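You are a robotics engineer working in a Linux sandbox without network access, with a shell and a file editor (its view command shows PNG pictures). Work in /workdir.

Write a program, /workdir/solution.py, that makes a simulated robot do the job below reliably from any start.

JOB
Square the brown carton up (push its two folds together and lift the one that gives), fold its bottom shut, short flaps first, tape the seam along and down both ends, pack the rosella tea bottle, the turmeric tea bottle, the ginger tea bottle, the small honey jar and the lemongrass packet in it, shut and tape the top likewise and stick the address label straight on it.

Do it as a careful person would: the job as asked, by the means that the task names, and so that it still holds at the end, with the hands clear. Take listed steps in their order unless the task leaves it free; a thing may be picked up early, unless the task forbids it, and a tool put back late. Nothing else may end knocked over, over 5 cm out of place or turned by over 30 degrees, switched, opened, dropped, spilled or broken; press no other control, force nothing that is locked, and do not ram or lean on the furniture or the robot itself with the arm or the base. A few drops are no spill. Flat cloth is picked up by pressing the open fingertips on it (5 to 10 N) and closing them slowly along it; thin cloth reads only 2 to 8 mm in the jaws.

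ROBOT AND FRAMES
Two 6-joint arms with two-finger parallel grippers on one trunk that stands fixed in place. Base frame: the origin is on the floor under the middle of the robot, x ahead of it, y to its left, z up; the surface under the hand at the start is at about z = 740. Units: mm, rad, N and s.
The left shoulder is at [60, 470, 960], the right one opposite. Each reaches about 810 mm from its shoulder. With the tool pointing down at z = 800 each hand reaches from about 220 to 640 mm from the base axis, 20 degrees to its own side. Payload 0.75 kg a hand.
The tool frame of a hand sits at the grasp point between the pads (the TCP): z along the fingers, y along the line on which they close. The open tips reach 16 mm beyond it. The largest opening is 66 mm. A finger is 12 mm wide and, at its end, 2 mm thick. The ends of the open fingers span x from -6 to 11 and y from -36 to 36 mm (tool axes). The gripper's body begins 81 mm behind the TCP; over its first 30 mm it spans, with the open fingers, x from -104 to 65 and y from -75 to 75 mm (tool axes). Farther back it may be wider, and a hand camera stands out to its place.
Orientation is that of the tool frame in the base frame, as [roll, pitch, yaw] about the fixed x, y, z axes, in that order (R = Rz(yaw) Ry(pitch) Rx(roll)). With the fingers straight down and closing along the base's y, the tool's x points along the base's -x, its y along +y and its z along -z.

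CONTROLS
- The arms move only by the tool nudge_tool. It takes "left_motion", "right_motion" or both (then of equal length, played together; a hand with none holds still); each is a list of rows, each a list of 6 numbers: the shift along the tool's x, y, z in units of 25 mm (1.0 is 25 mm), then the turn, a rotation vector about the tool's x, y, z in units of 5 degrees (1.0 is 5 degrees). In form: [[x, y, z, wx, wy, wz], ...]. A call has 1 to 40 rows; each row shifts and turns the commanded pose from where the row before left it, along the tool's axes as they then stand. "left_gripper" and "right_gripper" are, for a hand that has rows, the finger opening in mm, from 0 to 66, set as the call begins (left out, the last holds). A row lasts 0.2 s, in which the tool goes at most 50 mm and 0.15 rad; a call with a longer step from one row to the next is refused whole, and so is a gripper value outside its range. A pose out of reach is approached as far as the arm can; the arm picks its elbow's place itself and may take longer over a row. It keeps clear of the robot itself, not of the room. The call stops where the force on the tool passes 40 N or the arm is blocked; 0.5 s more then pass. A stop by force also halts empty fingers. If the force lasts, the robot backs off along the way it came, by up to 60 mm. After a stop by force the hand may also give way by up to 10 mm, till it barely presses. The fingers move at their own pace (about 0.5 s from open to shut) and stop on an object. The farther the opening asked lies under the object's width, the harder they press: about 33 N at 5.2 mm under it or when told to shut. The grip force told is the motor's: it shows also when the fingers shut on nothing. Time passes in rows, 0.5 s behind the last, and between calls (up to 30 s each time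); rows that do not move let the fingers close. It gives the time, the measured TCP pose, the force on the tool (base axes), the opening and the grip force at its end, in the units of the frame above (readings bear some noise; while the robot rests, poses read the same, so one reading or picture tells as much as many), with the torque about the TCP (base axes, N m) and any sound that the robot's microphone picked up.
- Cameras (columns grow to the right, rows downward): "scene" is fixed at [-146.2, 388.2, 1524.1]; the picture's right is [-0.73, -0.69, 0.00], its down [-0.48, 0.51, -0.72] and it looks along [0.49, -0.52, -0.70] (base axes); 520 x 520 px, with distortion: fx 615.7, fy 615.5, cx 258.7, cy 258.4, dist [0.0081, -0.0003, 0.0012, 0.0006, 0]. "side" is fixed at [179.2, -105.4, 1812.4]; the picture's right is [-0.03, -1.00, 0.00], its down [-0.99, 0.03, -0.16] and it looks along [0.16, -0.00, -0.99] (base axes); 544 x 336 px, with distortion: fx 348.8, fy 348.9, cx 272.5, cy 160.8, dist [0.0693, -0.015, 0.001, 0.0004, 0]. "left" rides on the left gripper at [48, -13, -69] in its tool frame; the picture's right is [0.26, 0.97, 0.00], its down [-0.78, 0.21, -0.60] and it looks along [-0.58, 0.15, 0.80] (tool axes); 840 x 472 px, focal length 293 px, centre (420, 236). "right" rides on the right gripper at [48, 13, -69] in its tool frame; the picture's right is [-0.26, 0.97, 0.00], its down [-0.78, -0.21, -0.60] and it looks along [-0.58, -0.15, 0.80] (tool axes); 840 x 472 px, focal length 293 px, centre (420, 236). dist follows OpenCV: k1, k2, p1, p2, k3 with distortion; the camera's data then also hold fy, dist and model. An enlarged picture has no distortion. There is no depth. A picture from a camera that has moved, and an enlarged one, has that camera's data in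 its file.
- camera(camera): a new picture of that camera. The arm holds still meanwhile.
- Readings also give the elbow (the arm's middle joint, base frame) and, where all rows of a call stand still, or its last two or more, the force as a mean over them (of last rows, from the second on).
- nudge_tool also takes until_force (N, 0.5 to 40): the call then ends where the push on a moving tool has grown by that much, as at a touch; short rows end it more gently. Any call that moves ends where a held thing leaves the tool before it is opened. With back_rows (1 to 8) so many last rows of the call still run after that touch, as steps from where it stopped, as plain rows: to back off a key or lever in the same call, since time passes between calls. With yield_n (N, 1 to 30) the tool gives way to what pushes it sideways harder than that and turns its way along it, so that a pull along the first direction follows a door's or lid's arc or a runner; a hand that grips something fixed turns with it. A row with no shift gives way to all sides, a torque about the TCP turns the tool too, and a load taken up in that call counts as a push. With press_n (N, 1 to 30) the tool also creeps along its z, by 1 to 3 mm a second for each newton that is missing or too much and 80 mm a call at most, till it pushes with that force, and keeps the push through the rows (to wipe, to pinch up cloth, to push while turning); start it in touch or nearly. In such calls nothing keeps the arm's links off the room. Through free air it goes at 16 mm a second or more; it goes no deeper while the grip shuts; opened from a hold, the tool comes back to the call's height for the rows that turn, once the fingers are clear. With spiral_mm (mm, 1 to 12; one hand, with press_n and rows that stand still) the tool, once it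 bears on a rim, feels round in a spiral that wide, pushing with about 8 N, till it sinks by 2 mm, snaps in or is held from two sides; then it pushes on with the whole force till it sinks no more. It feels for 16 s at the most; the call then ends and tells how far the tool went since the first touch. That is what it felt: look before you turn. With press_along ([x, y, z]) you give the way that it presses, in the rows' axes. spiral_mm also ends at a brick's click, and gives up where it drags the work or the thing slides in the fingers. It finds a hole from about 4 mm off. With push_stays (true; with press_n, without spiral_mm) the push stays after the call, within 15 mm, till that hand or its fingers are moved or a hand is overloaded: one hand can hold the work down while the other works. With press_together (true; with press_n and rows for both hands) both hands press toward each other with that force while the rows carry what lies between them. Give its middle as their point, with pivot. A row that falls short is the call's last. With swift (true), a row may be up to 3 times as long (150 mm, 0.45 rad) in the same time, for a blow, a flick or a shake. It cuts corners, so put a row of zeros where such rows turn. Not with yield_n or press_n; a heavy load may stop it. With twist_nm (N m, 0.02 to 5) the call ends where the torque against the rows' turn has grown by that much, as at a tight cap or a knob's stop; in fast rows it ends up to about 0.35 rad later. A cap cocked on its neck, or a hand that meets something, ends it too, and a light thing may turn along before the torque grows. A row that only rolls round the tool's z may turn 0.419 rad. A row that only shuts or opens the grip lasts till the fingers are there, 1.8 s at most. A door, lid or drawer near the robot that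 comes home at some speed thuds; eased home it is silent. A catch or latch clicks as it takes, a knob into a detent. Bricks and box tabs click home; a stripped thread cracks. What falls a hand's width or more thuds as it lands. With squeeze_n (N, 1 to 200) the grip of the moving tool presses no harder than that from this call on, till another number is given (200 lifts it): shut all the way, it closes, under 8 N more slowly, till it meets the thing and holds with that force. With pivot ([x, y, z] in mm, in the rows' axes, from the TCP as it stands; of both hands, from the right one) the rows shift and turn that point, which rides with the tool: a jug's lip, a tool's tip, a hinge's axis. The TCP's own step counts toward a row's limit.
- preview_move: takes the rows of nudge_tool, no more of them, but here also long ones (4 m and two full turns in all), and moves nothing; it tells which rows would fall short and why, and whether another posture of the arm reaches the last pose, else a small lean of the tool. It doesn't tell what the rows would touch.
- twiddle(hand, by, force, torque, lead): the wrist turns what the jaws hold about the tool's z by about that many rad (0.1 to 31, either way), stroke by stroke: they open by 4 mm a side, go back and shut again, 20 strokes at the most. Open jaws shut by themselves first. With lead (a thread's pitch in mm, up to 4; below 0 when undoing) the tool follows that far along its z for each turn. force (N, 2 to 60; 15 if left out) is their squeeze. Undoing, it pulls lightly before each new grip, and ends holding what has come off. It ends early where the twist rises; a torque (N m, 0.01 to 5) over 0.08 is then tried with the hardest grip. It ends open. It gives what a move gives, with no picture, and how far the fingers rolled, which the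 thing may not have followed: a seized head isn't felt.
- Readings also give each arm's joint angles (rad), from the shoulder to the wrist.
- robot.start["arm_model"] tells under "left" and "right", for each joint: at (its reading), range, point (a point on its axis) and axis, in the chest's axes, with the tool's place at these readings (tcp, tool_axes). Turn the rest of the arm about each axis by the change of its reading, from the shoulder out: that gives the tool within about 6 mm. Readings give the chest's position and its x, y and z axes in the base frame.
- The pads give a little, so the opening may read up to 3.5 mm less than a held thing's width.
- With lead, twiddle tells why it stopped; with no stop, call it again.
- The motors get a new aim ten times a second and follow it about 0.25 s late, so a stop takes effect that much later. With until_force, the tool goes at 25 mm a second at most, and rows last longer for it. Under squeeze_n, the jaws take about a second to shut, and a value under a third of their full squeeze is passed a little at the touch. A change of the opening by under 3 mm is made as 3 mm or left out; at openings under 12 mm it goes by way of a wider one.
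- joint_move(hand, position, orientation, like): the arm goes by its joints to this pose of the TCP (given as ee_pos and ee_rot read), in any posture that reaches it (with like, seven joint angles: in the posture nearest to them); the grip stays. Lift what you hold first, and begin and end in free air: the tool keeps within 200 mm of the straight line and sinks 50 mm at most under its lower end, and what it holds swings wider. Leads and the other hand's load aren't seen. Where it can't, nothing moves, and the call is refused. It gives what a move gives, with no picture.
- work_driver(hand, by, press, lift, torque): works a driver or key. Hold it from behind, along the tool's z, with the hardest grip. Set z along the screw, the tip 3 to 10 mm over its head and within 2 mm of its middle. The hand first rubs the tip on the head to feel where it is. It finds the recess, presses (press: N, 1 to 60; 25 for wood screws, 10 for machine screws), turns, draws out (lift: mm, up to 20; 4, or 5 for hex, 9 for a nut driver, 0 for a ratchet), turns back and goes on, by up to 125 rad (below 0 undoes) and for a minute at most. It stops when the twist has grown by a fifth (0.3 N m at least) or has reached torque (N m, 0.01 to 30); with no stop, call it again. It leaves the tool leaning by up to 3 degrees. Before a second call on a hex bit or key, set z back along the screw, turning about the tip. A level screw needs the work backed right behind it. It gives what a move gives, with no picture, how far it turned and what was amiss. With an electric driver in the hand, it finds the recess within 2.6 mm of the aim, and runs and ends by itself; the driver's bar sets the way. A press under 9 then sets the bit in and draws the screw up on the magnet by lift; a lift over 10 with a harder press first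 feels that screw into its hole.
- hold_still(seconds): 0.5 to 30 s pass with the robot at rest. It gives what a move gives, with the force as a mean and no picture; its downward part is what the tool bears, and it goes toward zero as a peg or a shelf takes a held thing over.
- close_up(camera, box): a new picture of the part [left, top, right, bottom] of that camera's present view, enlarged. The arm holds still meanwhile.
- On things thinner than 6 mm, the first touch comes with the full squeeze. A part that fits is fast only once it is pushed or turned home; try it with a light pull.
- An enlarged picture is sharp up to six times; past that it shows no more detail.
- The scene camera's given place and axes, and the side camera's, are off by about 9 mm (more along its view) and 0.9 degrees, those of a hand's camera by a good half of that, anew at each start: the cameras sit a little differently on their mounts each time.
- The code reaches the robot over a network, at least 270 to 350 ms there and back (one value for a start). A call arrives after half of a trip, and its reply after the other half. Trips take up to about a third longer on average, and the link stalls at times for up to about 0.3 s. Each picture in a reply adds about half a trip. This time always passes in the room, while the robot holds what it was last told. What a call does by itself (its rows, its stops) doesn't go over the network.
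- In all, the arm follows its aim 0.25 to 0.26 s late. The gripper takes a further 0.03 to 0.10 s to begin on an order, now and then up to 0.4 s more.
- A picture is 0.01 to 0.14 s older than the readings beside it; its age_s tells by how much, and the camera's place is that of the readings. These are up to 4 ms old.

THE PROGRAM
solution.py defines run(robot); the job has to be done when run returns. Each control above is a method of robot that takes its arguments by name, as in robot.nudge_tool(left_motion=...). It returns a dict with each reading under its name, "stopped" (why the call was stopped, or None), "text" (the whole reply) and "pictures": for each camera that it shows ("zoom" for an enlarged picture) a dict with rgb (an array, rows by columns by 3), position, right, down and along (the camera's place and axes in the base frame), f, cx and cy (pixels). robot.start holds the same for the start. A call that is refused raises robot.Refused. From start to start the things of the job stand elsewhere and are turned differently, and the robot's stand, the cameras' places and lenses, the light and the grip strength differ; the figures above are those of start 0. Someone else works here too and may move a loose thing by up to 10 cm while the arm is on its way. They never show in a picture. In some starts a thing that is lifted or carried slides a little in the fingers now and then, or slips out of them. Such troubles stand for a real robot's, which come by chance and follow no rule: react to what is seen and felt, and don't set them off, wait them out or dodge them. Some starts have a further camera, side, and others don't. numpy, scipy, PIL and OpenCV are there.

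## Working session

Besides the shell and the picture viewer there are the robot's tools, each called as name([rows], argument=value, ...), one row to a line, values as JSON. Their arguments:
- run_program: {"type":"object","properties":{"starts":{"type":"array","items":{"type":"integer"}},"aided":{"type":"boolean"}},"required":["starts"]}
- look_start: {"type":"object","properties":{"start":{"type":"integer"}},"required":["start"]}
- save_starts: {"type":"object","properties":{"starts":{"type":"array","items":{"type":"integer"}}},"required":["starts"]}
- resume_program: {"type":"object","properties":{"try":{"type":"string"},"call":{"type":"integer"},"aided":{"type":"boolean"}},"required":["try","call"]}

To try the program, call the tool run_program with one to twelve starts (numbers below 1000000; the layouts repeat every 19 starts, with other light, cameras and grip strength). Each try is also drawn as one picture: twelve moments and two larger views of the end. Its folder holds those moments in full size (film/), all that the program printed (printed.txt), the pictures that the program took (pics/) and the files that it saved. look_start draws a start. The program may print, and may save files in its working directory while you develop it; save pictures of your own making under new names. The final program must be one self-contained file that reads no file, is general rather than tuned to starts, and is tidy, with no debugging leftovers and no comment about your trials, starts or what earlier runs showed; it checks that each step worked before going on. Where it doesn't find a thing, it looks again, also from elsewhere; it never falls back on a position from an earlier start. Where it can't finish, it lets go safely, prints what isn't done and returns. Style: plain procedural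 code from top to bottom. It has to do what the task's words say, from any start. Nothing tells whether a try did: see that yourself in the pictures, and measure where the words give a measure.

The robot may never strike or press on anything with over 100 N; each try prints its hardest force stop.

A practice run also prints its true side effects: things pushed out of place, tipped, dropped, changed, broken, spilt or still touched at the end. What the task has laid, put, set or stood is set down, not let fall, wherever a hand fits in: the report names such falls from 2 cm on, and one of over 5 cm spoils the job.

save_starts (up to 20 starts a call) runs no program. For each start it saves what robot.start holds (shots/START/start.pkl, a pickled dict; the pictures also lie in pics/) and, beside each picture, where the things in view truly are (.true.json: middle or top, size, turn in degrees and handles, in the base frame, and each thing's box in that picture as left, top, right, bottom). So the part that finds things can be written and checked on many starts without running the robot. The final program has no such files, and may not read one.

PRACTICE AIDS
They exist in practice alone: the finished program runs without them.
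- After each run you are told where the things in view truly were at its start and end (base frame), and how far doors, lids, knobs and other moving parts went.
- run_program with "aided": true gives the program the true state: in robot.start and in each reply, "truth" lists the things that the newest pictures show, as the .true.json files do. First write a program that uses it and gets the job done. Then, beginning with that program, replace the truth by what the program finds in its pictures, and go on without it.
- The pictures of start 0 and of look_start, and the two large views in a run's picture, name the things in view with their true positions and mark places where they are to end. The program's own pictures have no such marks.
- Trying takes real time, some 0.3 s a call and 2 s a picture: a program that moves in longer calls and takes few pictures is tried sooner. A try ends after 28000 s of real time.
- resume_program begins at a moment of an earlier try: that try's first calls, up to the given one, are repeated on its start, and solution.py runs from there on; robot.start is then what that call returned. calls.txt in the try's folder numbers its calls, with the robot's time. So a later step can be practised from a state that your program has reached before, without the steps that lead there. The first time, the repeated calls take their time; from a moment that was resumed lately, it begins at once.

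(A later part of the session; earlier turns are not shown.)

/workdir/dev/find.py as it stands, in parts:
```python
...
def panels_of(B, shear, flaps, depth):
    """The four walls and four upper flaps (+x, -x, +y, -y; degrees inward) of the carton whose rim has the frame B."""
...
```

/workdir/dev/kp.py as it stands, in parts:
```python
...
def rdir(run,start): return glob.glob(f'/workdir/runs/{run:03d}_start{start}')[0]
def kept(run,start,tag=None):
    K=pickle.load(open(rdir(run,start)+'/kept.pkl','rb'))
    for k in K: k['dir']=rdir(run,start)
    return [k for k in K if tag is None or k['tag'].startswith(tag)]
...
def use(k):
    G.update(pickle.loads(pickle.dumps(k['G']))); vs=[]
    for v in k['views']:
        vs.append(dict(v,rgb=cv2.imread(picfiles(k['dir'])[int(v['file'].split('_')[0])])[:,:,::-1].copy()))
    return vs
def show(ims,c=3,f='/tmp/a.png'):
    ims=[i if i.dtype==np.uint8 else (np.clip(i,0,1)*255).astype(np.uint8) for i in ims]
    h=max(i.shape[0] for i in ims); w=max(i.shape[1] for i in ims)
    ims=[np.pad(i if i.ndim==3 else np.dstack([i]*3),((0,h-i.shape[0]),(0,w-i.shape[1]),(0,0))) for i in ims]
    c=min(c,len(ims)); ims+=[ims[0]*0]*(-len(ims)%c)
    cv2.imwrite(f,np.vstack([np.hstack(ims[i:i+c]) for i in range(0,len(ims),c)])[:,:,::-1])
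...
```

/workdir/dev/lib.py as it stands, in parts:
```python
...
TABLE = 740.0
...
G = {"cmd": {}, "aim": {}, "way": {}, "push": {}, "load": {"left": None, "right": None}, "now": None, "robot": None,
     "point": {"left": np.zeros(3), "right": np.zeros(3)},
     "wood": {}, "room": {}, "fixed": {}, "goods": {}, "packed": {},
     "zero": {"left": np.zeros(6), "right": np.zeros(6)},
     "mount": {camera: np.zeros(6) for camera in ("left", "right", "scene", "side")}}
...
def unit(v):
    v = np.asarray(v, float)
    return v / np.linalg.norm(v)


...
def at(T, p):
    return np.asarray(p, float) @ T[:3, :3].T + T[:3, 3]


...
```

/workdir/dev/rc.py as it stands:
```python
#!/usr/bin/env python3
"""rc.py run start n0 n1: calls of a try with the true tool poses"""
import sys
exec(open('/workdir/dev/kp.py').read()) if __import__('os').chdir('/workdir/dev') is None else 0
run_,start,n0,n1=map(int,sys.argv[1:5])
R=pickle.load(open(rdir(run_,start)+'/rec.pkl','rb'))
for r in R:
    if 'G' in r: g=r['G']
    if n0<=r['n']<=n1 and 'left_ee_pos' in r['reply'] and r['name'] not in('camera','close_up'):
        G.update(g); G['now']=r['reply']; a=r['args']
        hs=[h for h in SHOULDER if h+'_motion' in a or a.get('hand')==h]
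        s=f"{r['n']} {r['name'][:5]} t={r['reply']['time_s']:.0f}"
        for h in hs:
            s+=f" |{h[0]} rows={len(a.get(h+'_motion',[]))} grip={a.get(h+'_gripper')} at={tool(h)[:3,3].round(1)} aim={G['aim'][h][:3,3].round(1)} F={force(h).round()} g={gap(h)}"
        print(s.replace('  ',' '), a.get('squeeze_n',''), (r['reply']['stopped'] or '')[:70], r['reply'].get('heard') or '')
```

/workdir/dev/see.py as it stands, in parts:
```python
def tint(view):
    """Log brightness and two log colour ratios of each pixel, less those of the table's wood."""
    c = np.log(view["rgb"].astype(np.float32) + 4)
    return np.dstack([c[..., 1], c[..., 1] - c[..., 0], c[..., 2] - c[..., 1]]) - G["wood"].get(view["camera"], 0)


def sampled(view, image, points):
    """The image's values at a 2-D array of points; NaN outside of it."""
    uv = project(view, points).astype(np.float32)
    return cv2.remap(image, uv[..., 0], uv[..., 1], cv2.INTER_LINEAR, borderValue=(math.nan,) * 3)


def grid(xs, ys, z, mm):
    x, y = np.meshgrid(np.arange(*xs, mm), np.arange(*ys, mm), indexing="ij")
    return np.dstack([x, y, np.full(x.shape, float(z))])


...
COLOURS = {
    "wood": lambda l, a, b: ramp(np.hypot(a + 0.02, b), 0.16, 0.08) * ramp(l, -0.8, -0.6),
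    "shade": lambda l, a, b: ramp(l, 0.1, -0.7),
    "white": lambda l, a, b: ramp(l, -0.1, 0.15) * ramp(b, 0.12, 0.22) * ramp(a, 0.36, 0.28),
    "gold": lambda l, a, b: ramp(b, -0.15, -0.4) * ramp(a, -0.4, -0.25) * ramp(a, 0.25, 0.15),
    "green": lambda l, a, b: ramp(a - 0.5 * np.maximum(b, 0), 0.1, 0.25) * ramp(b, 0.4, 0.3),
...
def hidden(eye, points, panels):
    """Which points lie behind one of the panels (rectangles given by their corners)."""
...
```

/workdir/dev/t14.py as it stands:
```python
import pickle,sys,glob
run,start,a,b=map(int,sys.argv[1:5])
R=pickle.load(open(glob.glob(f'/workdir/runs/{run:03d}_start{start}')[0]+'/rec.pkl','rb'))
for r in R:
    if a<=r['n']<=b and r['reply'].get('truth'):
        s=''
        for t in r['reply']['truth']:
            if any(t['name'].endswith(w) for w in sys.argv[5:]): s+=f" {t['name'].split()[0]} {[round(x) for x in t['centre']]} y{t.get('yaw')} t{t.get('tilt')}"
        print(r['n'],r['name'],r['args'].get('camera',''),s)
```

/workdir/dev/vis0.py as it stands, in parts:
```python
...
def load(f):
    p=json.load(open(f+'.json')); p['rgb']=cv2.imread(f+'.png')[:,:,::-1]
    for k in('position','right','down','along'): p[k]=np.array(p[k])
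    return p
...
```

View /tmp/a.png

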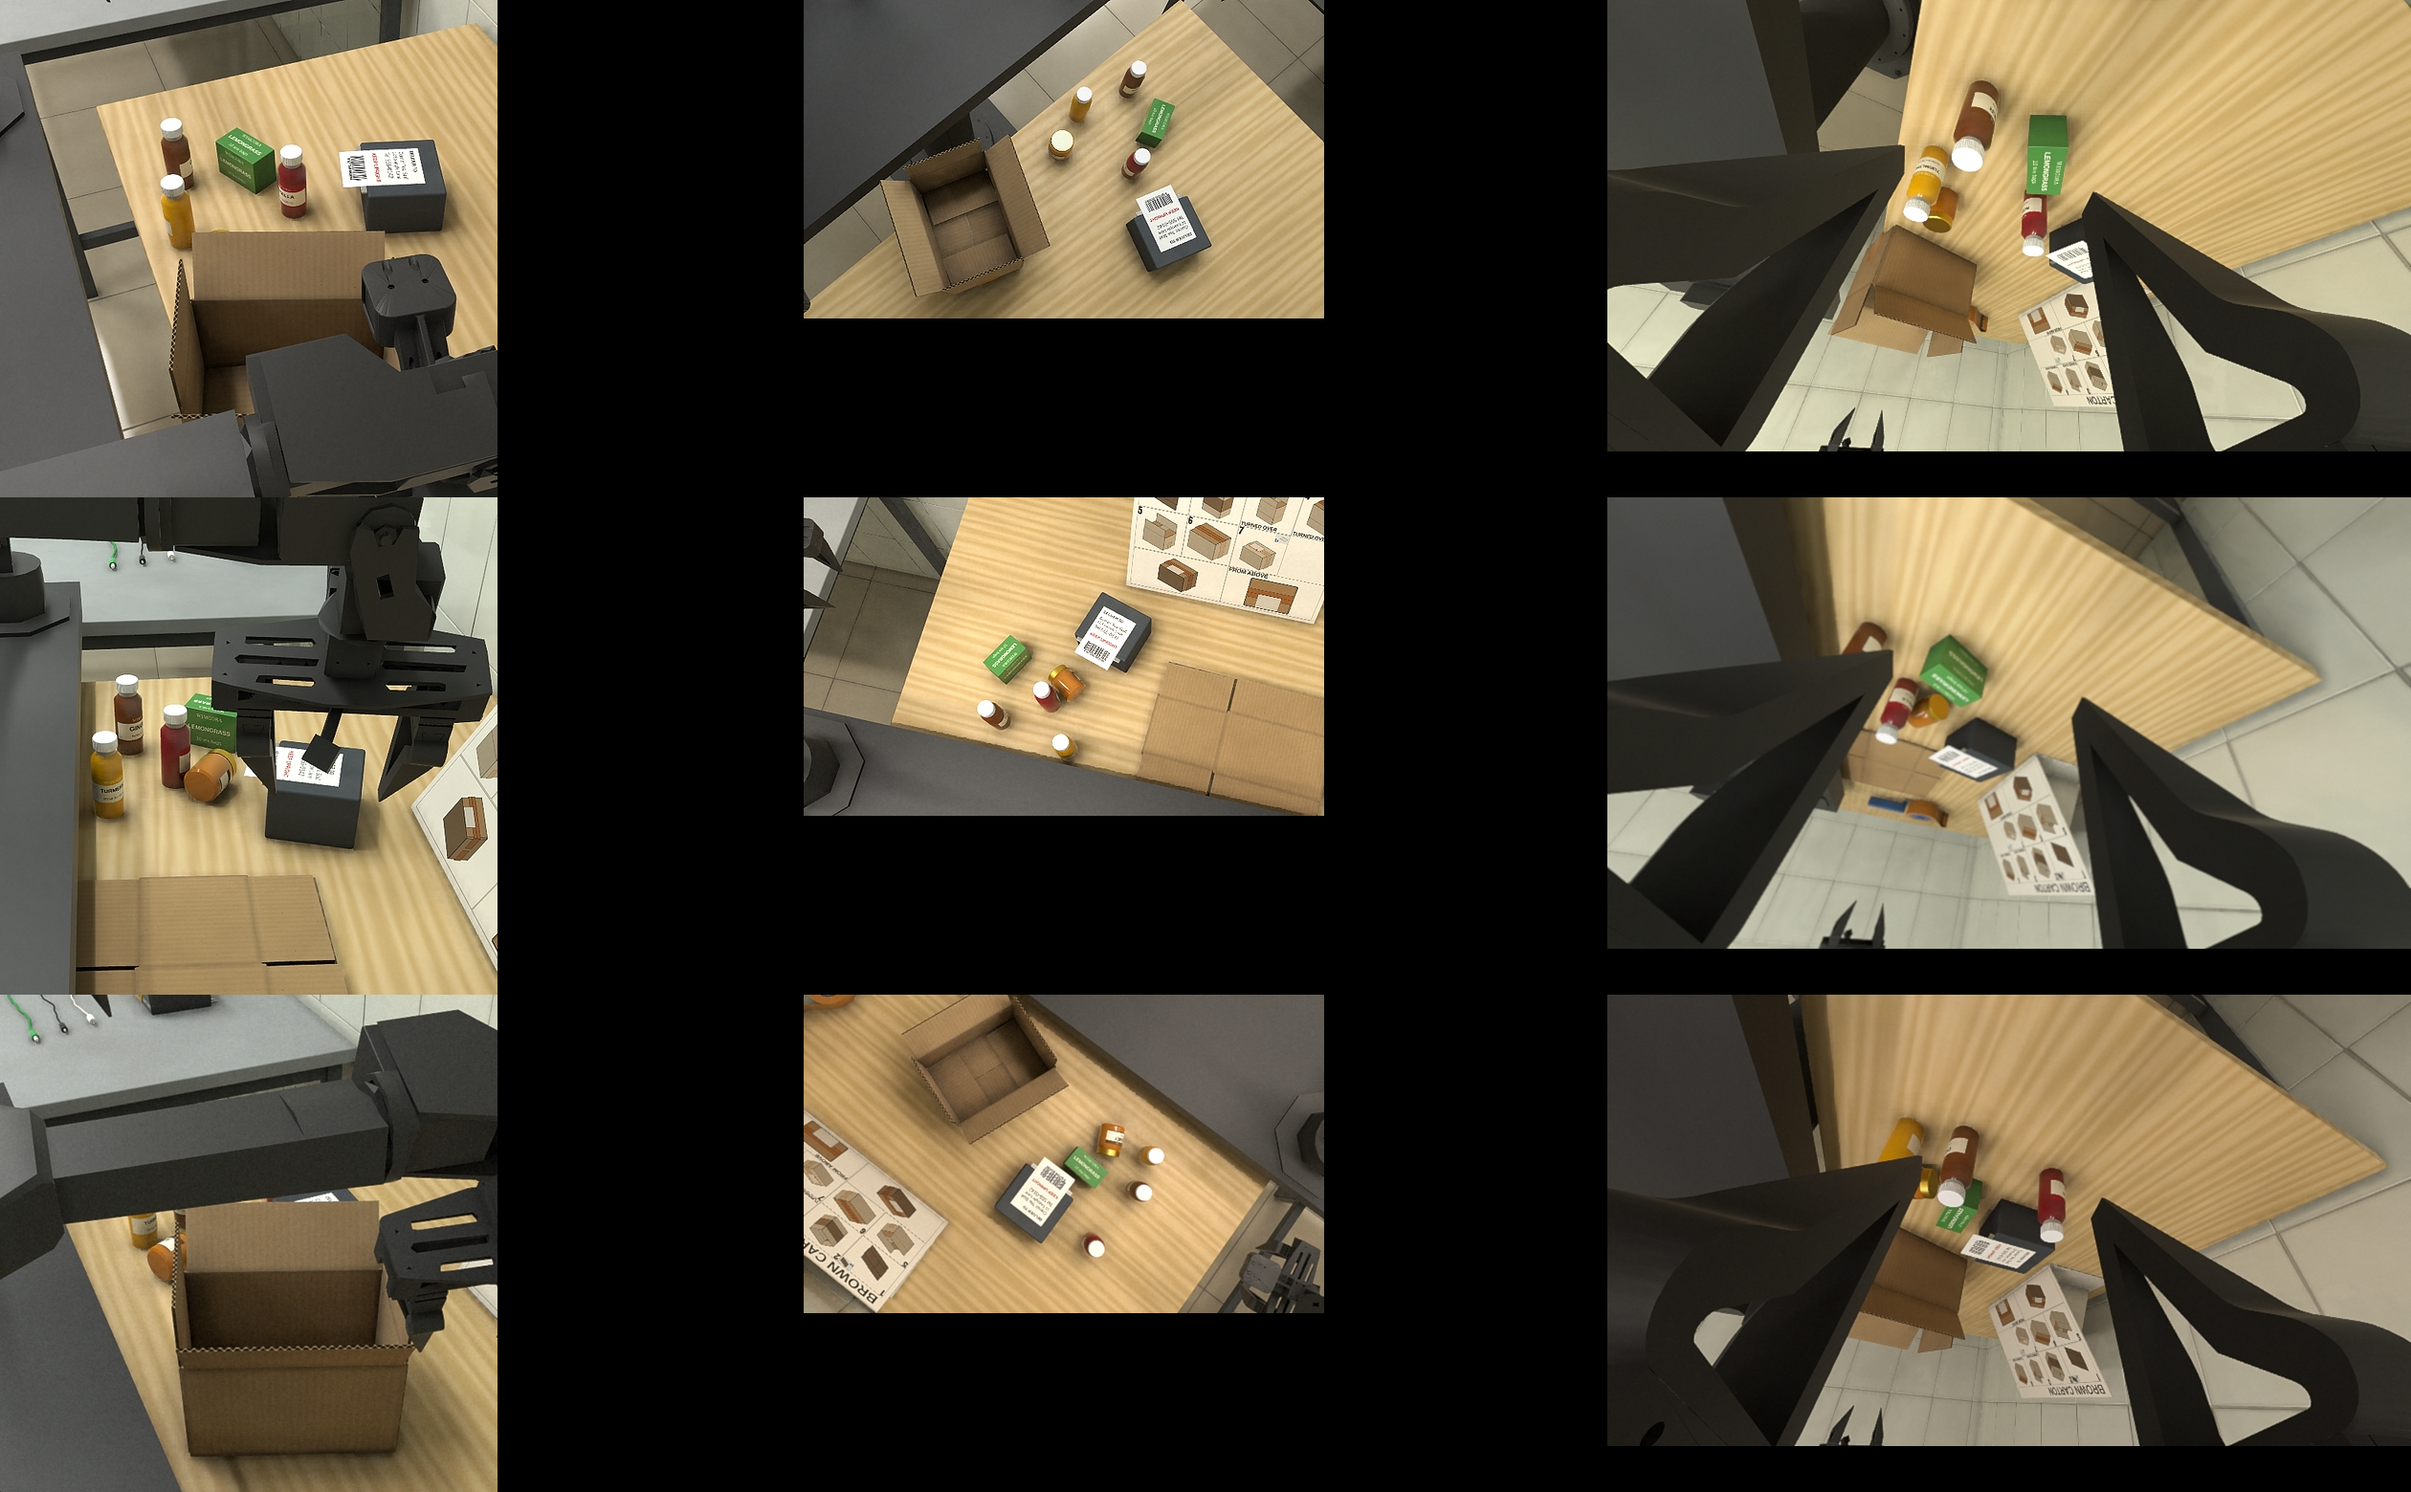

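```bash
cd /workdir/dev
cat > /tmp/v.py <<'EOF'
exec(open('/workdir/dev/kp.py').read())
def filled(views, points):
    full=1
    panels=panels_of(**G['carton']) if 'carton' in G else []
    for view in views:
        c = sampled(view, tint(view), points)
        l,a,b=np.nan_to_num(c,nan=9).transpose(2,0,1)
        wood=COLOURS['wood'](l,a,b)
        hid=hidden(view['T'][:3,3],points.reshape(-1,3),panels).reshape(wood.shape)
        full=full*(1-0.85*wood*~hid)
    return full.astype(np.float32)
ims=[]
for s in (7,5,6):
    K=kept(80,s,'goods')
    for k in (K[-5],K[-1]):
        v=use(k)
        for z in (22,58):
            ims.append(filled(v,grid((180,640),(-140,420),TABLE+z,2))[::-1,::-1])
show(ims,4)
EOF
python3 /tmp/v.py
```

```text
(no output)
```

View /tmp/a.png

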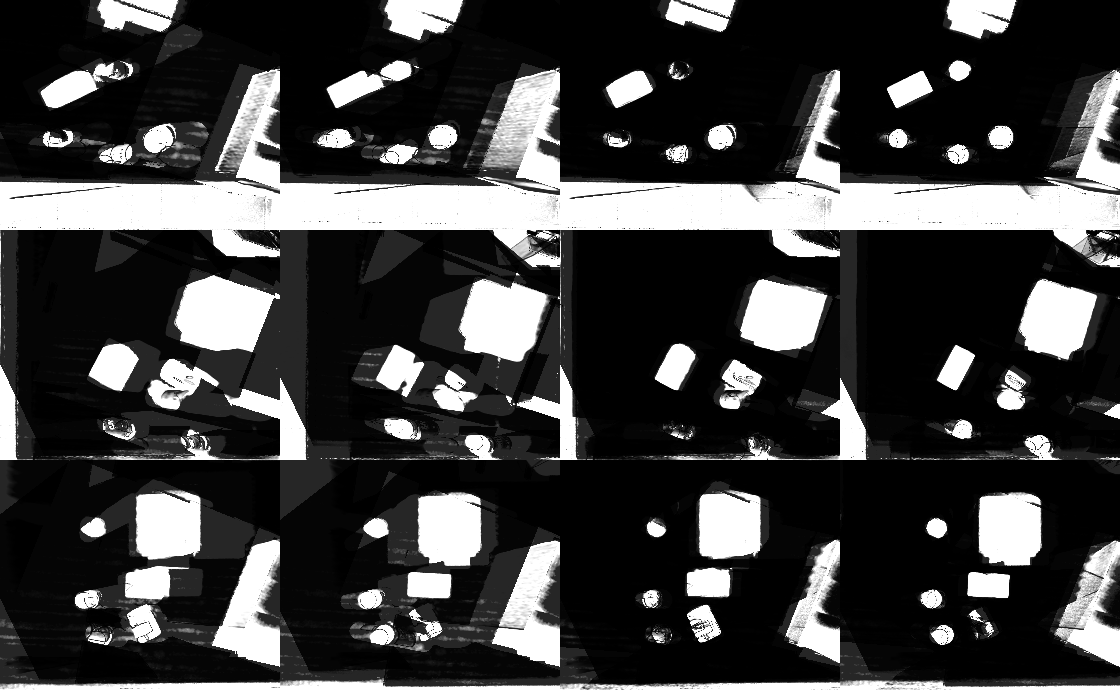

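```bash
cd /workdir/dev; ./rc.py 80 1 738 760; python3 t14.py 80 1 738 752 bottle | cut -c1-150; sed -n 95,101p dbg.py; cat slides.py | head -30
```

```text
738 nudge t=1402 |r rows=7 grip=None at=[319.7 69.1 845.7] aim=[320.5 68.5 845. ] F=[0. 2. 4.] g=48.9   
739 nudge t=1405 |r rows=7 grip=0.0 at=[319.6 69.1 845.5] aim=[320.5 68.5 845. ] F=[1. 3. 4.] g=28.5 22  
740 nudge t=1407 |r rows=7 grip=None at=[318.6 66.7 898.1] aim=[319.9 67.5 905. ] F=[-0. 3. -6.] g=28.5   
741 nudge t=1416 |r rows=40 grip=None at=[ 364.7 -163.4 1070.9] aim=[ 364.5 -162.4 1071. ] F=[8. 9. 2.] g=28.5   
745 nudge t=1419 |r rows=2 grip=None at=[ 363.5 -161.5 1064.7] aim=[ 364. -161.4 1065. ] F=[3. 3. 2.] g=28.5   
746 nudge t=1421 |r rows=8 grip=None at=[ 363.3 -161.4 971.8] aim=[ 364. -161.4 971.5] F=[1. 1. 3.] g=28.5   
747 nudge t=1423 |r rows=2 grip=None at=[ 363.4 -161.4 965.2] aim=[ 364. -161.4 965.5] F=[0. 0. 2.] g=28.5   
748 nudge t=1425 |r rows=6 grip=None at=[ 362.8 -161.  894.9] aim=[ 364. -161.4 894.5] F=[1. 1. 3.] g=28.5   
749 nudge t=1426 |r rows=5 grip=None at=[ 365.8 -158.9 869.8] aim=[ 364. -161.4 861.5] F=[ 1. 1. 13.] g=28.5   
750 nudge t=1428 |r rows=5 grip=None at=[ 370.2 -155.2 865.2] aim=[ 364. -161.4 848. ] F=[ 2. 0. 22.] g=28.5   
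751 nudge t=1437 |r rows=40 grip=None at=[ 341.4  12. 1069.5] aim=[ 343.7  11.8 1070.7] F=[-5. -9. -5.] g=28.5   
752 nudge t=1443 |r rows=23 grip=None at=[318.4 66.8 903.3] aim=[319.9 67.5 905. ] F=[ -7. -16. -4.] g=28.5   
756 nudge t=1445 |r rows=2 grip=None at=[319.1 67. 895.7] aim=[319.  68.1 899. ] F=[1. 1. 2.] g=28.5   
757 nudge t=1446 |r rows=1 grip=None at=[319.3 66.9 888.7] aim=[319.  68.1 890.5] F=[ 5. 10. 0.] g=28.5   
758 nudge t=1448 |r rows=5 grip=None at=[320.1 69.4 861.4] aim=[319.  68.1 857.5] F=[ 5. 11. 12.] g=28.5   
759 nudge t=1450 |r rows=5 grip=None at=[321.9 72.8 861.1] aim=[319.  68.1 844. ] F=[ 5. 10. 16.] g=28.5   
760 nudge t=1452 |r rows=7 grip=None at=[317.1 63.3 912.7] aim=[317.1 64.4 913.8] F=[ 1. 1. -6.] g=28.5   
738 nudge_tool   rosella [387, -117, 799] y57.0 t0 turmeric [591, 418, 795] y-10.0 t0 ginger [321, 69, 795] y36.0 t0
739 nudge_tool   rosella [387, -117, 799] y57.0 t0 turmeric [591, 418, 795] y-10.0 t0 ginger [321, 69, 796] y36.0 t0
740 nudge_tool   rosella [387, -117, 799] y57.0 t0 turmeric [591, 418, 795] y-10.0 t0 ginger [319, 65, 827] y38.0 t1
741 nudge_tool   rosella [387, -117, 799] y57.0 t0 turmeric [591, 418, 795] y-10.0 t0 ginger [366, -163, 1000] y9.0 t1
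742 close_up scene  rosella [387, -117, 799] y57.0 t0 turmeric [591, 418, 795] y-10.0 t0 ginger [366, -163, 1000] y9.0 t1
743 close_up side  rosella [387, -117, 799] y57.0 t0 turmeric [591, 418, 795] y-10.0 t0 ginger [366, -163, 1000] y9.0 t1
744 camera right  rosella [387, -117, 799] y57.0 t0 turmeric [591, 418, 795] y-10.0 t0 ginger [366, -163, 1000] y9.0 t1
745 nudge_tool   rosella [387, -117, 799] y57.0 t0 turmeric [591, 418, 795] y-10.0 t0 ginger [365, -161, 994] y9.0 t1
746 nudge_tool   rosella [387, -117, 799] y57.0 t0 turmeric [591, 418, 795] y-10.0 t0 ginger [365, -162, 901] y9.0 t1
747 nudge_tool   rosella [387, -117, 799] y57.0 t0 turmeric [591, 418, 795] y-10.0 t0 ginger [365, -161, 895] y9.0 t1
748 nudge_tool   rosella [387, -117, 799] y57.0 t0 turmeric [591, 418, 795] y-10.0 t0 ginger [364, -161, 824] y9.0 t1
749 nudge_tool   rosella [387, -117, 799] y57.0 t0 turmeric [591, 418, 795] y-10.0 t0 ginger [365, -160, 800] y9.0 t2
750 nudge_tool   rosella [387, -117, 799] y57.0 t0 turmeric [591, 418, 795] y-10.0 t0 ginger [367, -158, 800] y9.0 t5
751 nudge_tool   rosella [387, -117, 799] y57.0 t0 turmeric [591, 418, 795] y-10.0 t0 ginger [350, 26, 1005] y29.0 t15
752 nudge_tool   rosella [387, -117, 799] y57.0 t0 turmeric [591, 418, 795] y-10.0 t0 ginger [318, 63, 838] y38.0 t3
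def _near(kind, p, age=4):
    ts = [t for n, t in _goods(age).items() if n.endswith(kind)]
    return min(ts, key=lambda t: np.linalg.norm(t["centre"] - p)) if ts else None
def audit_held(name, T0, T):
    c = [0, 0, kind_of(name)["height"] / 2]; t = _near(name.split()[0], at(T, c))
    if t: note("     held off: before", at(inv(T0), t["centre"]) - c, "after", at(inv(T), t["centre"]) - c, "tilt", t.get("tilt"), round(deg(math.acos(min(1, T0[2, 2]))), 1), round(deg(math.acos(min(1, T[2, 2]))), 1))
def audit_packed(name, T):
#!/usr/bin/env python3
"""slides.py run start...: how carried things move in the hand"""
exec(open('/workdir/dev/kp.py').read())
run=int(sys.argv[1])
for start in map(int,sys.argv[2:]):
    R=pickle.load(open(rdir(run,start)+'/rec.pkl','rb')); g=R[-1]['G']; G['zero']=g['zero']; F=g.get('frame',np.eye(4))
    last={}; carries=0
    for r in R:
        q=r['reply']
        if 'left_ee_pos' not in q: continue
        G['now']=q
        for t in q.get('truth',[]):
            n=t['name']
            if not n.endswith(('bottle','jar','packet','gun','label')): continue
            c=at(F,t['centre'])
            for h in SIDES:
                p=at(inv(tool(h)),c); key=(n,h)
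                if np.linalg.norm(p)<(110 if n.endswith('gun') else 62) and q[h+'_grasp_force']>8:
                    if key in last:
                        d=p-last[key][0]
                        if np.linalg.norm(d)>(3.2 if not n.endswith('gun') else 99): print(start,r['n'],n,h,'moved',d.round(1),'tilt',last[key][1],t.get('tilt'),'gap',q[h+'_finger_gap'],q.get('stopped'),q.get('heard'))
                    else: carries+=1
                    last[key]=(p,t.get('tilt'))
                else: last.pop(key,None)
    print(start,'carries',carries)
```

```bash
cd /workdir/dev; (./slides.py 79 0 2 8 12 14 16 1 7 17 13 > /tmp/s79.txt 2>&1 &) ; ./slides.py 80 1 4 5 6 7 9 10 11 12 13 18 2>&1 | cut -c1-150; sleep 20; cut -c1-150 /tmp/s79.txt; for r in 71 76; do ./slides.py $r 3 | cut -c1-150; done
```

```text
1 590 lemongrass packet right moved [ 1.9 -0.   3.2] tilt 0 12 gap 42.9 None None
1 1116 address label left moved [ -0.1 -25.8   1.8] tilt 0 35 gap 0.3 None None
1 1127 address label left moved [ 0.4 21.4 -0.4] tilt 36 10 gap 0.3 None None
1 carries 18
4 100 ginger tea bottle left moved [0.  0.5 5.4] tilt 0 0 gap 28.1 stopped in row 3 (left hand): the held thing left the tool; the commanded pose is n
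4 149 rosella tea bottle left moved [-0.2  0.6  4. ] tilt 0 0 gap 28.1 None None
4 carries 11
5 carries 1
6 carries 7
7 carries 4
9 carries 2
10 carries 3
11 1045 address label left moved [ -0.5 -23.9  -0. ] tilt 0 34 gap 0.0 None None
11 1055 address label left moved [-0.2 20.5  0.5] tilt 36 12 gap 0.0 None None
11 carries 15
12 877 ginger tea bottle right moved [-5.5  1.9  1.4] tilt 1 14 gap 29.0 None None
12 878 ginger tea bottle right moved [2.5 3.1 1.3] tilt 14 1 gap 29.0 None None
12 1125 address label left moved [ -0.3 -25.4   0.7] tilt 0 35 gap 0.0 None None
12 1135 address label left moved [ 0.9 23.1 -0.9] tilt 36 4 gap 0.0 None None
12 carries 16
13 carries 2
18 122 rosella tea bottle left moved [-0.8  1.2  2.9] tilt 0 1 gap 28.8 None None
18 carries 3
0 587 small honey jar right moved [-0.  -2.3  3. ] tilt 0 1 gap 48.8 None None
0 721 rosella tea bottle left moved [0.8 0.8 4.1] tilt 1 0 gap 28.5 None None
0 817 ginger tea bottle right moved [-1.3  3.5  2.8] tilt 0 1 gap 28.5 None None
0 1066 address label left moved [ -0.3 -24.9   0.7] tilt 0 35 gap 0.0 None None
0 1074 address label left moved [ 1.  24.4 -1. ] tilt 37 2 gap 0.0 None None
0 carries 13
2 707 rosella tea bottle right moved [-0.1  1.3  3.6] tilt 0 1 gap 28.6 None None
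2 840 ginger tea bottle right moved [0.3 0.1 3.4] tilt 1 0 gap 28.8 None None
2 1068 address label left moved [ -0.  -35.1   8.4] tilt 0 51 gap 0.0 None None
2 1070 address label left moved [-1.4 -3.1 -0.1] tilt 50 37 gap 0.0 None None
2 1078 address label left moved [ 0.5 22.6 -0.2] tilt 37 9 gap 0.0 None None
2 carries 16
8 784 rosella tea bottle right moved [-4.1 -5.2  2.1] tilt 1 1 gap 28.4 None None
8 819 turmeric tea bottle left moved [ 2.5 -0.7 -2. ] tilt 1 0 gap 28.4 None None
8 848 turmeric tea bottle right moved [-8.5 -0.3  3.2] tilt 1 13 gap 28.4 None None
8 849 turmeric tea bottle right moved [0.5 6.4 0.9] tilt 13 1 gap 28.4 None None
8 1098 address label left moved [  1.2 -24.5   0.5] tilt 0 35 gap 0.2 None None
8 1108 address label left moved [-0.1 19.4  1. ] tilt 37 13 gap 0.2 None None
8 carries 16
12 carries 7
14 798 ginger tea bottle right moved [-4.   3.1  0.6] tilt 0 0 gap 29.1 None None
14 1021 address label left moved [ -0.  -23.6   1.4] tilt 0 35 gap 0.0 None None
14 1023 address label left moved [ 1.7 -1.3 -2.7] tilt 34 38 gap 0.0 None None
14 1026 address label left moved [-0.  -3.6 -0.8] tilt 34 39 gap 0.0 None None
14 1031 address label left moved [-0.3 23.   0. ] tilt 37 5 gap 0.0 None None
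14 carries 14
16 1040 address label left moved [  0.8 -34.2   8.5] tilt 0 51 gap 0.0 None None
16 1050 address label left moved [ 0.2 22.8 -1.3] tilt 36 4 gap 0.0 None None
16 carries 15
1 carries 1
7 88 rosella tea bottle left moved [ 0.2 -1.3  4. ] tilt 0 0 gap 28.1 None None
7 carries 1
17 carries 8
13 carries 3
3 616 rosella tea bottle right moved [0.1 0.9 3.7] tilt 0 1 gap 29.2 None None
3 777 ginger tea bottle right moved [-9.1  1.2  1.9] tilt 0 14 gap 28.9 None None
3 carries 12
3 741 ginger tea bottle right moved [ 6.7 -1.4  1.8] tilt 0 7 gap 28.5 None None
3 carries 7
```

```bash
cd /workdir/dev; sed -i "s/else 62)/else 90 if np.linalg.norm((c-tool(h)[:3,3])[:2])<25 else 0)/; s/'gun','label'/'gun'/; s/(3.2 if not n.endswith('gun') else 99)/(6 if not n.endswith('gun') else 14)/" slides.py; (./slides.py 79 0 2 8 12 14 16 > /tmp/s79.txt 2>&1 &) ; ./slides.py 80 1 6 7 11 12  2>&1 | cut -c1-150; sleep 10; cut -c1-150 /tmp/s79.txt; ./rc.py 80 12 875 879; python3 t14.py 80 12 875 879 bottle | cut -c1-150
```

```text
1 303 blue tape gun right moved [-4.8  0.3 36.3] tilt 3 63 gap 21.9 None None
1 372 blue tape gun right moved [ 11.3  -2.3 -49.2] tilt 73 4 gap 21.9 None None
1 740 ginger tea bottle right moved [ 3.5  0.2 21.3] tilt 0 1 gap 28.5 None None
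1 750 ginger tea bottle right moved [ 4.  -0.3 -5.3] tilt 2 5 gap 28.5 None None
1 1017 blue tape gun right moved [-3.7  0.5 37.9] tilt 3 62 gap 21.9 None None
1 1084 blue tape gun right moved [ 14.2  -1.4 -55.5] tilt 71 3 gap 21.9 None None
1 carries 17
6 348 blue tape gun right moved [-16.6  -0.6  45.1] tilt 0 55 gap 21.6 None None
6 384 blue tape gun right moved [  8.6  -0.6 -35.2] tilt 49 0 gap 21.8 None None
6 410 blue tape gun right moved [-4.1 -0.1 36.8] tilt 4 62 gap 21.6 None None
6 445 blue tape gun right moved [  9.1   0.2 -45.4] tilt 69 3 gap 21.8 None None
6 471 blue tape gun right moved [-4.6 -0.  37.3] tilt 3 62 gap 21.6 None None
6 540 blue tape gun right moved [ 13.4  -2.1 -52.6] tilt 74 3 gap 21.8 None None
6 carries 7
7 347 blue tape gun right moved [-3.5 -1.  40.7] tilt 2 60 gap 21.7 None None
7 414 blue tape gun right moved [  7.4  -0.8 -44.4] tilt 64 2 gap 21.7 None None
7 carries 4
11 359 blue tape gun right moved [-1.9  0.5 29.7] tilt 4 56 gap 21.8 None None
11 427 blue tape gun right moved [  5.   -2.4 -36.4] tilt 60 4 gap 21.8 None None
11 946 blue tape gun right moved [-0.7  0.6 27.5] tilt 3 53 gap 21.8 None None
11 1011 blue tape gun right moved [  3.4  -2.  -33.4] tilt 57 5 gap 21.8 None None
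11 carries 14
12 315 blue tape gun right moved [-0.9  0.9 33.7] tilt 2 59 gap 21.8 None None
12 384 blue tape gun right moved [  6.   -0.4 -41.5] tilt 67 3 gap 21.8 None None
12 877 ginger tea bottle right moved [-5.5  1.9  1.4] tilt 1 14 gap 29.0 None None
12 1026 blue tape gun right moved [-1.3  0.3 36. ] tilt 3 62 gap 21.4 None None
12 1091 blue tape gun right moved [  6.9  -1.1 -42.9] tilt 69 3 gap 21.8 None None
12 carries 15
0 325 blue tape gun right moved [-2.7  1.4 36.9] tilt 4 63 gap 21.5 None None
0 393 blue tape gun right moved [ 10.1  -1.2 -49.9] tilt 72 5 gap 21.8 None None
0 967 blue tape gun right moved [-2.6  0.9 37.5] tilt 3 62 gap 21.8 None None
0 1032 blue tape gun right moved [  5.3  -1.6 -43. ] tilt 66 3 gap 21.8 None None
0 carries 12
2 393 blue tape gun right moved [-5.5  0.5 37.8] tilt 3 62 gap 21.6 None None
2 461 blue tape gun right moved [ 15.1  -0.9 -52.5] tilt 74 2 gap 21.8 None None
2 968 blue tape gun right moved [-6.7  0.2 36.7] tilt 2 61 gap 21.6 None None
2 1035 blue tape gun right moved [ 12.5   0.6 -48.3] tilt 71 2 gap 21.8 None None
2 carries 15
8 353 blue tape gun right moved [-3.3 -0.3 33.9] tilt 3 62 gap 21.8 None None
8 409 blue tape gun right moved [-8.7 -7.   9.9] tilt 90 98 gap 22.3 None None
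8 421 blue tape gun right moved [  9.7  -1.4 -43.6] tilt 71 2 gap 21.8 None None
8 784 rosella tea bottle right moved [-4.1 -5.2  2.1] tilt 1 1 gap 28.4 None None
8 848 turmeric tea bottle right moved [-8.5 -0.3  3.2] tilt 1 13 gap 28.4 None None
8 849 turmeric tea bottle right moved [0.5 6.4 0.9] tilt 13 1 gap 28.4 None None
8 1000 blue tape gun right moved [-3.5 -0.5 33.6] tilt 3 62 gap 21.8 None None
8 1065 blue tape gun right moved [  7.9  -0.1 -42.1] tilt 70 3 gap 21.8 None None
8 carries 15
12 324 blue tape gun right moved [-1.6  0.5 36.5] tilt 3 62 gap 21.4 None None
12 394 blue tape gun right moved [  6.5  -2.2 -45.2] tilt 69 3 gap 21.8 None None
12 carries 7
14 331 blue tape gun right moved [-2.5 -0.4 31.5] tilt 2 57 gap 21.7 None None
14 399 blue tape gun right moved [  4.8  -0.8 -34.2] tilt 62 5 gap 21.7 None None
14 923 blue tape gun right moved [-1.8  0.  32.1] tilt 2 57 gap 21.7 None None
14 988 blue tape gun right moved [  4.3  -0.2 -31.9] tilt 58 3 gap 21.7 None None
14 carries 13
16 331 blue tape gun right moved [-4.9 -0.2 37. ] tilt 2 62 gap 21.7 None None
16 399 blue tape gun right moved [ 11.7   0.5 -45.1] tilt 71 2 gap 21.8 None None
16 942 blue tape gun right moved [-5.4  0.8 37.6] tilt 3 62 gap 21.7 None None
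16 1007 blue tape gun right moved [ 10.6   0.1 -43.7] tilt 68 3 gap 21.8 None None
16 carries 14
875 nudge t=1685 |r rows=7 grip=0.0 at=[315.2 68. 844.2] aim=[314.6 68.2 845. ] F=[3. 4. 5.] g=29.4 22  
876 nudge t=1687 |r rows=7 grip=None at=[314.5 64.5 903.4] aim=[314.6 65.8 905. ] F=[-0. 2. -6.] g=29.0   
877 nudge t=1696 |r rows=40 grip=None at=[ 342.8 -116.9 1061.3] aim=[ 343. -117.1 1061.6] F=[ 8. 12. 2.] g=29.0   
878 nudge t=1700 |r rows=14 grip=None at=[ 330.4 -205.9 1071. ] aim=[ 330.6 -206.8 1071. ] F=[8. 9. 2.] g=29.0   
875 nudge_tool   rosella [360, -168, 799] y-96.0 t0 turmeric [370, -120, 799] y124.0 t0 ginger [314, 65, 796] y-22.0 t1
876 nudge_tool   rosella [360, -168, 799] y-96.0 t0 turmeric [370, -120, 799] y124.0 t0 ginger [314, 61, 855] y-22.0 t1
877 nudge_tool   rosella [360, -168, 799] y-96.0 t0 turmeric [370, -120, 799] y124.0 t0 ginger [335, -111, 1014] y-138.0 t14
878 nudge_tool   rosella [360, -168, 799] y-96.0 t0 turmeric [370, -120, 799] y124.0 t0 ginger [331, -207, 1021] y163.0 t1
879 close_up scene  rosella [360, -168, 799] y-96.0 t0 turmeric [370, -120, 799] y124.0 t0 ginger [331, -207, 1021] y163.0 t1
```

```bash
cd /workdir/dev; mkdir -p bak80; cp lib.py cam.py cal.py see.py room.py find.py s[0-9].py dbg.py bak80/; cat ed.py; sed -n 48,66p dbg.py; cat > /tmp/v.py <<'EOF'
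exec(open('/workdir/dev/kp.py').read())
# colour statistics of labels, bodies and lids against the wood
import collections
S=collections.defaultdict(list)
for s in (1,4,5,6,7,9,10,11,12,13,15,18):
    k=kept(80,s,'goods')[0]; v=use(k); R=pickle.load(open(rdir(80,s)+'/rec.pkl','rb')); F=[r for r in R if 'G' in r][-1]['G']['frame']
    for w in v[::3]+v[-8:]:
        t=tint(w); eye=w['T'][:3,3]
        for n,tr in k['truth'].items():
            if not n.endswith(('bottle','jar')): continue
            c=at(F,tr['centre']); d=unit((eye-c)*[1,1,0]); r=25 if 'jar' in n else 19.5
            if (eye-c)[2]>2*np.linalg.norm((eye-c)[:2]): continue
            for z in (8,35,70 if r<22 else 44):
                S[n,z].append(sampled(w,t,np.array([[[*(c+d*r)[:2],TABLE+z]]]))[0,0])
        c=sampled(w,t,grid((450,560),(280,380),TABLE,12)).reshape(-1,3); S['wood',0]+=list(c[c[:,0]>-0.6])
for k_,c in S.items():
    c=np.array(c); c=c[np.isfinite(c[:,0])]; print(k_,len(c),[np.percentile(c[:,i],[2,25,50,75,98]).round(2).tolist() for i in range(3)])
EOF
python3 /tmp/v.py
```

```text
def sub(f,a,b,n=1):
    s=open(f).read(); assert s.count(a)>=1,(f,a[:80]); open(f,'w').write(s.replace(a,b,n))
def fn(f,name,new):
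    """replace a top-level function (new='' deletes it)"""
    import re
    s=open(f).read(); m=re.search(r'^def '+name+r'\(.*?(?=^\S|\Z)',s[s.index('def '+name+'('):],re.S|re.M)
    i=s.index('def '+name+'('); body=re.match(r'def .*?\n(?:(?:[ ].*)?\n)*',s[i:]).group(0)
    tail='\n\n' if i+len(body)<len(s) else ''
    open(f,'w').write(s[:i]+(new.strip('\n')+'\n'+tail if new else '')+s[i+len(body):])
def _goods(age): return {n: t for n, t in truth(age=age).items() if n.endswith(("bottle", "jar", "packet"))}
def fit_frame():
    if not TRUTH: return
    mine = np.array([T[:2, 3] for T in G["goods"].values()] + [G["label"][:2, 3]])
    a = np.array([t["centre"][:2] for n, t in truth(age=99).items() if n.endswith(("bottle", "jar", "packet", "address label"))], float)
    b = mine[np.linalg.norm(mine - a[:, None], axis=2).argmin(1)]; A, B = a - a.mean(0), b - b.mean(0)
    t = math.atan2((A[:, 0] * B[:, 1] - A[:, 1] * B[:, 0]).sum(), (A * B).sum()); G["frame"] = pose([*b.mean(0), 0], Rz(t)) @ pose([*-a.mean(0), 0])
    g = truth("tape gun", 99)
    note("frame", round(deg(t), 1), b.mean(0) - a.mean(0), "resid", np.linalg.norm(at(G["frame"], np.c_[a, 0 * a[:, 0]])[:, :2] - b, axis=1).max(), {k: int(v) for k, v in G["table"].items()}, "gun", g and (g["centre"][:2] - G["gun"][:2, 3], round(g["yaw"] - deg(heading_of(G["gun"])), 1)))
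    audit_carton("flat", 99)
def audit_goods(recent=False):
    mine = np.array([T[:2, 3] for T in G["goods"].values()]).reshape(-1, 2); out = []
    for n, t in _goods(6).items():
        d = np.linalg.norm(mine - t["centre"][:2], axis=1).min() if len(mine) else 99
        if d > 2.5 or t.get("tilt", 0) > 3:
            if "carton" in G and np.abs(at(inv(G["carton"]["B"]), t["centre"])[:2]).max() < 110 and abs(at(inv(G["carton"]["B"]), t["centre"])[0]) < 78: continue
            out.append(f"{n.split()[0]} {t['centre'].round()} tilt {t.get('tilt')} off {d:.0f}")
    if out: note("   GOODS OFF", *out)
def audit_carton(tag, age=6):
('turmeric tea bottle', 8) 175 [[-1.71, -0.85, -0.67, -0.49, -0.2], [-0.41, -0.23, -0.2, -0.17, 0.17], [-1.18, -0.87, -0.74, -0.29, 0.33]]
('turmeric tea bottle', 35) 174 [[-1.81, -0.57, -0.32, -0.07, 0.24], [-0.26, -0.2, 0.03, 0.08, 0.18], [-1.49, -0.92, 0.07, 0.19, 0.33]]
('turmeric tea bottle', 70) 170 [[-1.94, -0.53, -0.37, -0.16, 0.2], [-0.24, -0.2, -0.17, -0.12, 0.18], [-3.01, -1.39, -1.01, -0.62, 0.34]]
('small honey jar', 8) 177 [[-1.41, -1.03, -0.84, -0.65, -0.03], [-0.36, -0.31, -0.28, -0.06, 0.5], [-0.81, -0.56, -0.47, -0.27, 0.3]]
('small honey jar', 35) 174 [[-1.79, -1.01, -0.77, -0.52, 0.06], [-0.43, -0.35, -0.32, -0.1, 0.25], [-1.28, -0.82, -0.63, -0.11, 0.3]]
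('small honey jar', 44) 174 [[-2.1, -0.88, -0.69, -0.51, -0.18], [-0.43, -0.36, -0.34, -0.31, 0.18], [-1.51, -0.88, -0.71, -0.51, 0.28]]
('wood', 0) 11861 [[-0.52, 0.1, 0.16, 0.23, 0.4], [-0.02, 0.01, 0.02, 0.03, 0.48], [-0.31, -0.01, 0.02, 0.04, 0.33]]
('rosella tea bottle', 8) 177 [[-1.75, -1.43, -1.22, -0.97, 0.3], [-0.61, -0.46, -0.36, -0.08, 0.18], [-1.35, -0.14, -0.04, 0.08, 0.34]]
('rosella tea bottle', 35) 176 [[-1.62, -1.22, -0.35, -0.06, 0.46], [-0.67, -0.3, 0.05, 0.09, 0.18], [-0.57, 0.05, 0.12, 0.2, 0.34]]
('rosella tea bottle', 70) 172 [[-2.04, -1.4, -1.29, -1.19, -0.35], [-1.02, -0.79, -0.63, -0.47, 0.15], [0.02, 0.21, 0.24, 0.3, 0.38]]
('ginger tea bottle', 8) 163 [[-1.54, -1.24, -1.11, -0.83, 0.13], [-0.3, -0.24, -0.18, 0.08, 0.58], [-0.57, -0.23, -0.17, 0.05, 0.28]]
('ginger tea bottle', 35) 162 [[-2.91, -1.01, -0.34, -0.13, 0.24], [-0.34, -0.02, 0.04, 0.09, 0.19], [-0.32, 0.0, 0.08, 0.18, 0.34]]
('ginger tea bottle', 70) 160 [[-1.39, -1.12, -1.01, -0.9, -0.38], [-0.38, -0.3, -0.28, -0.13, 0.18], [-0.3, -0.19, -0.07, 0.06, 0.34]]
```

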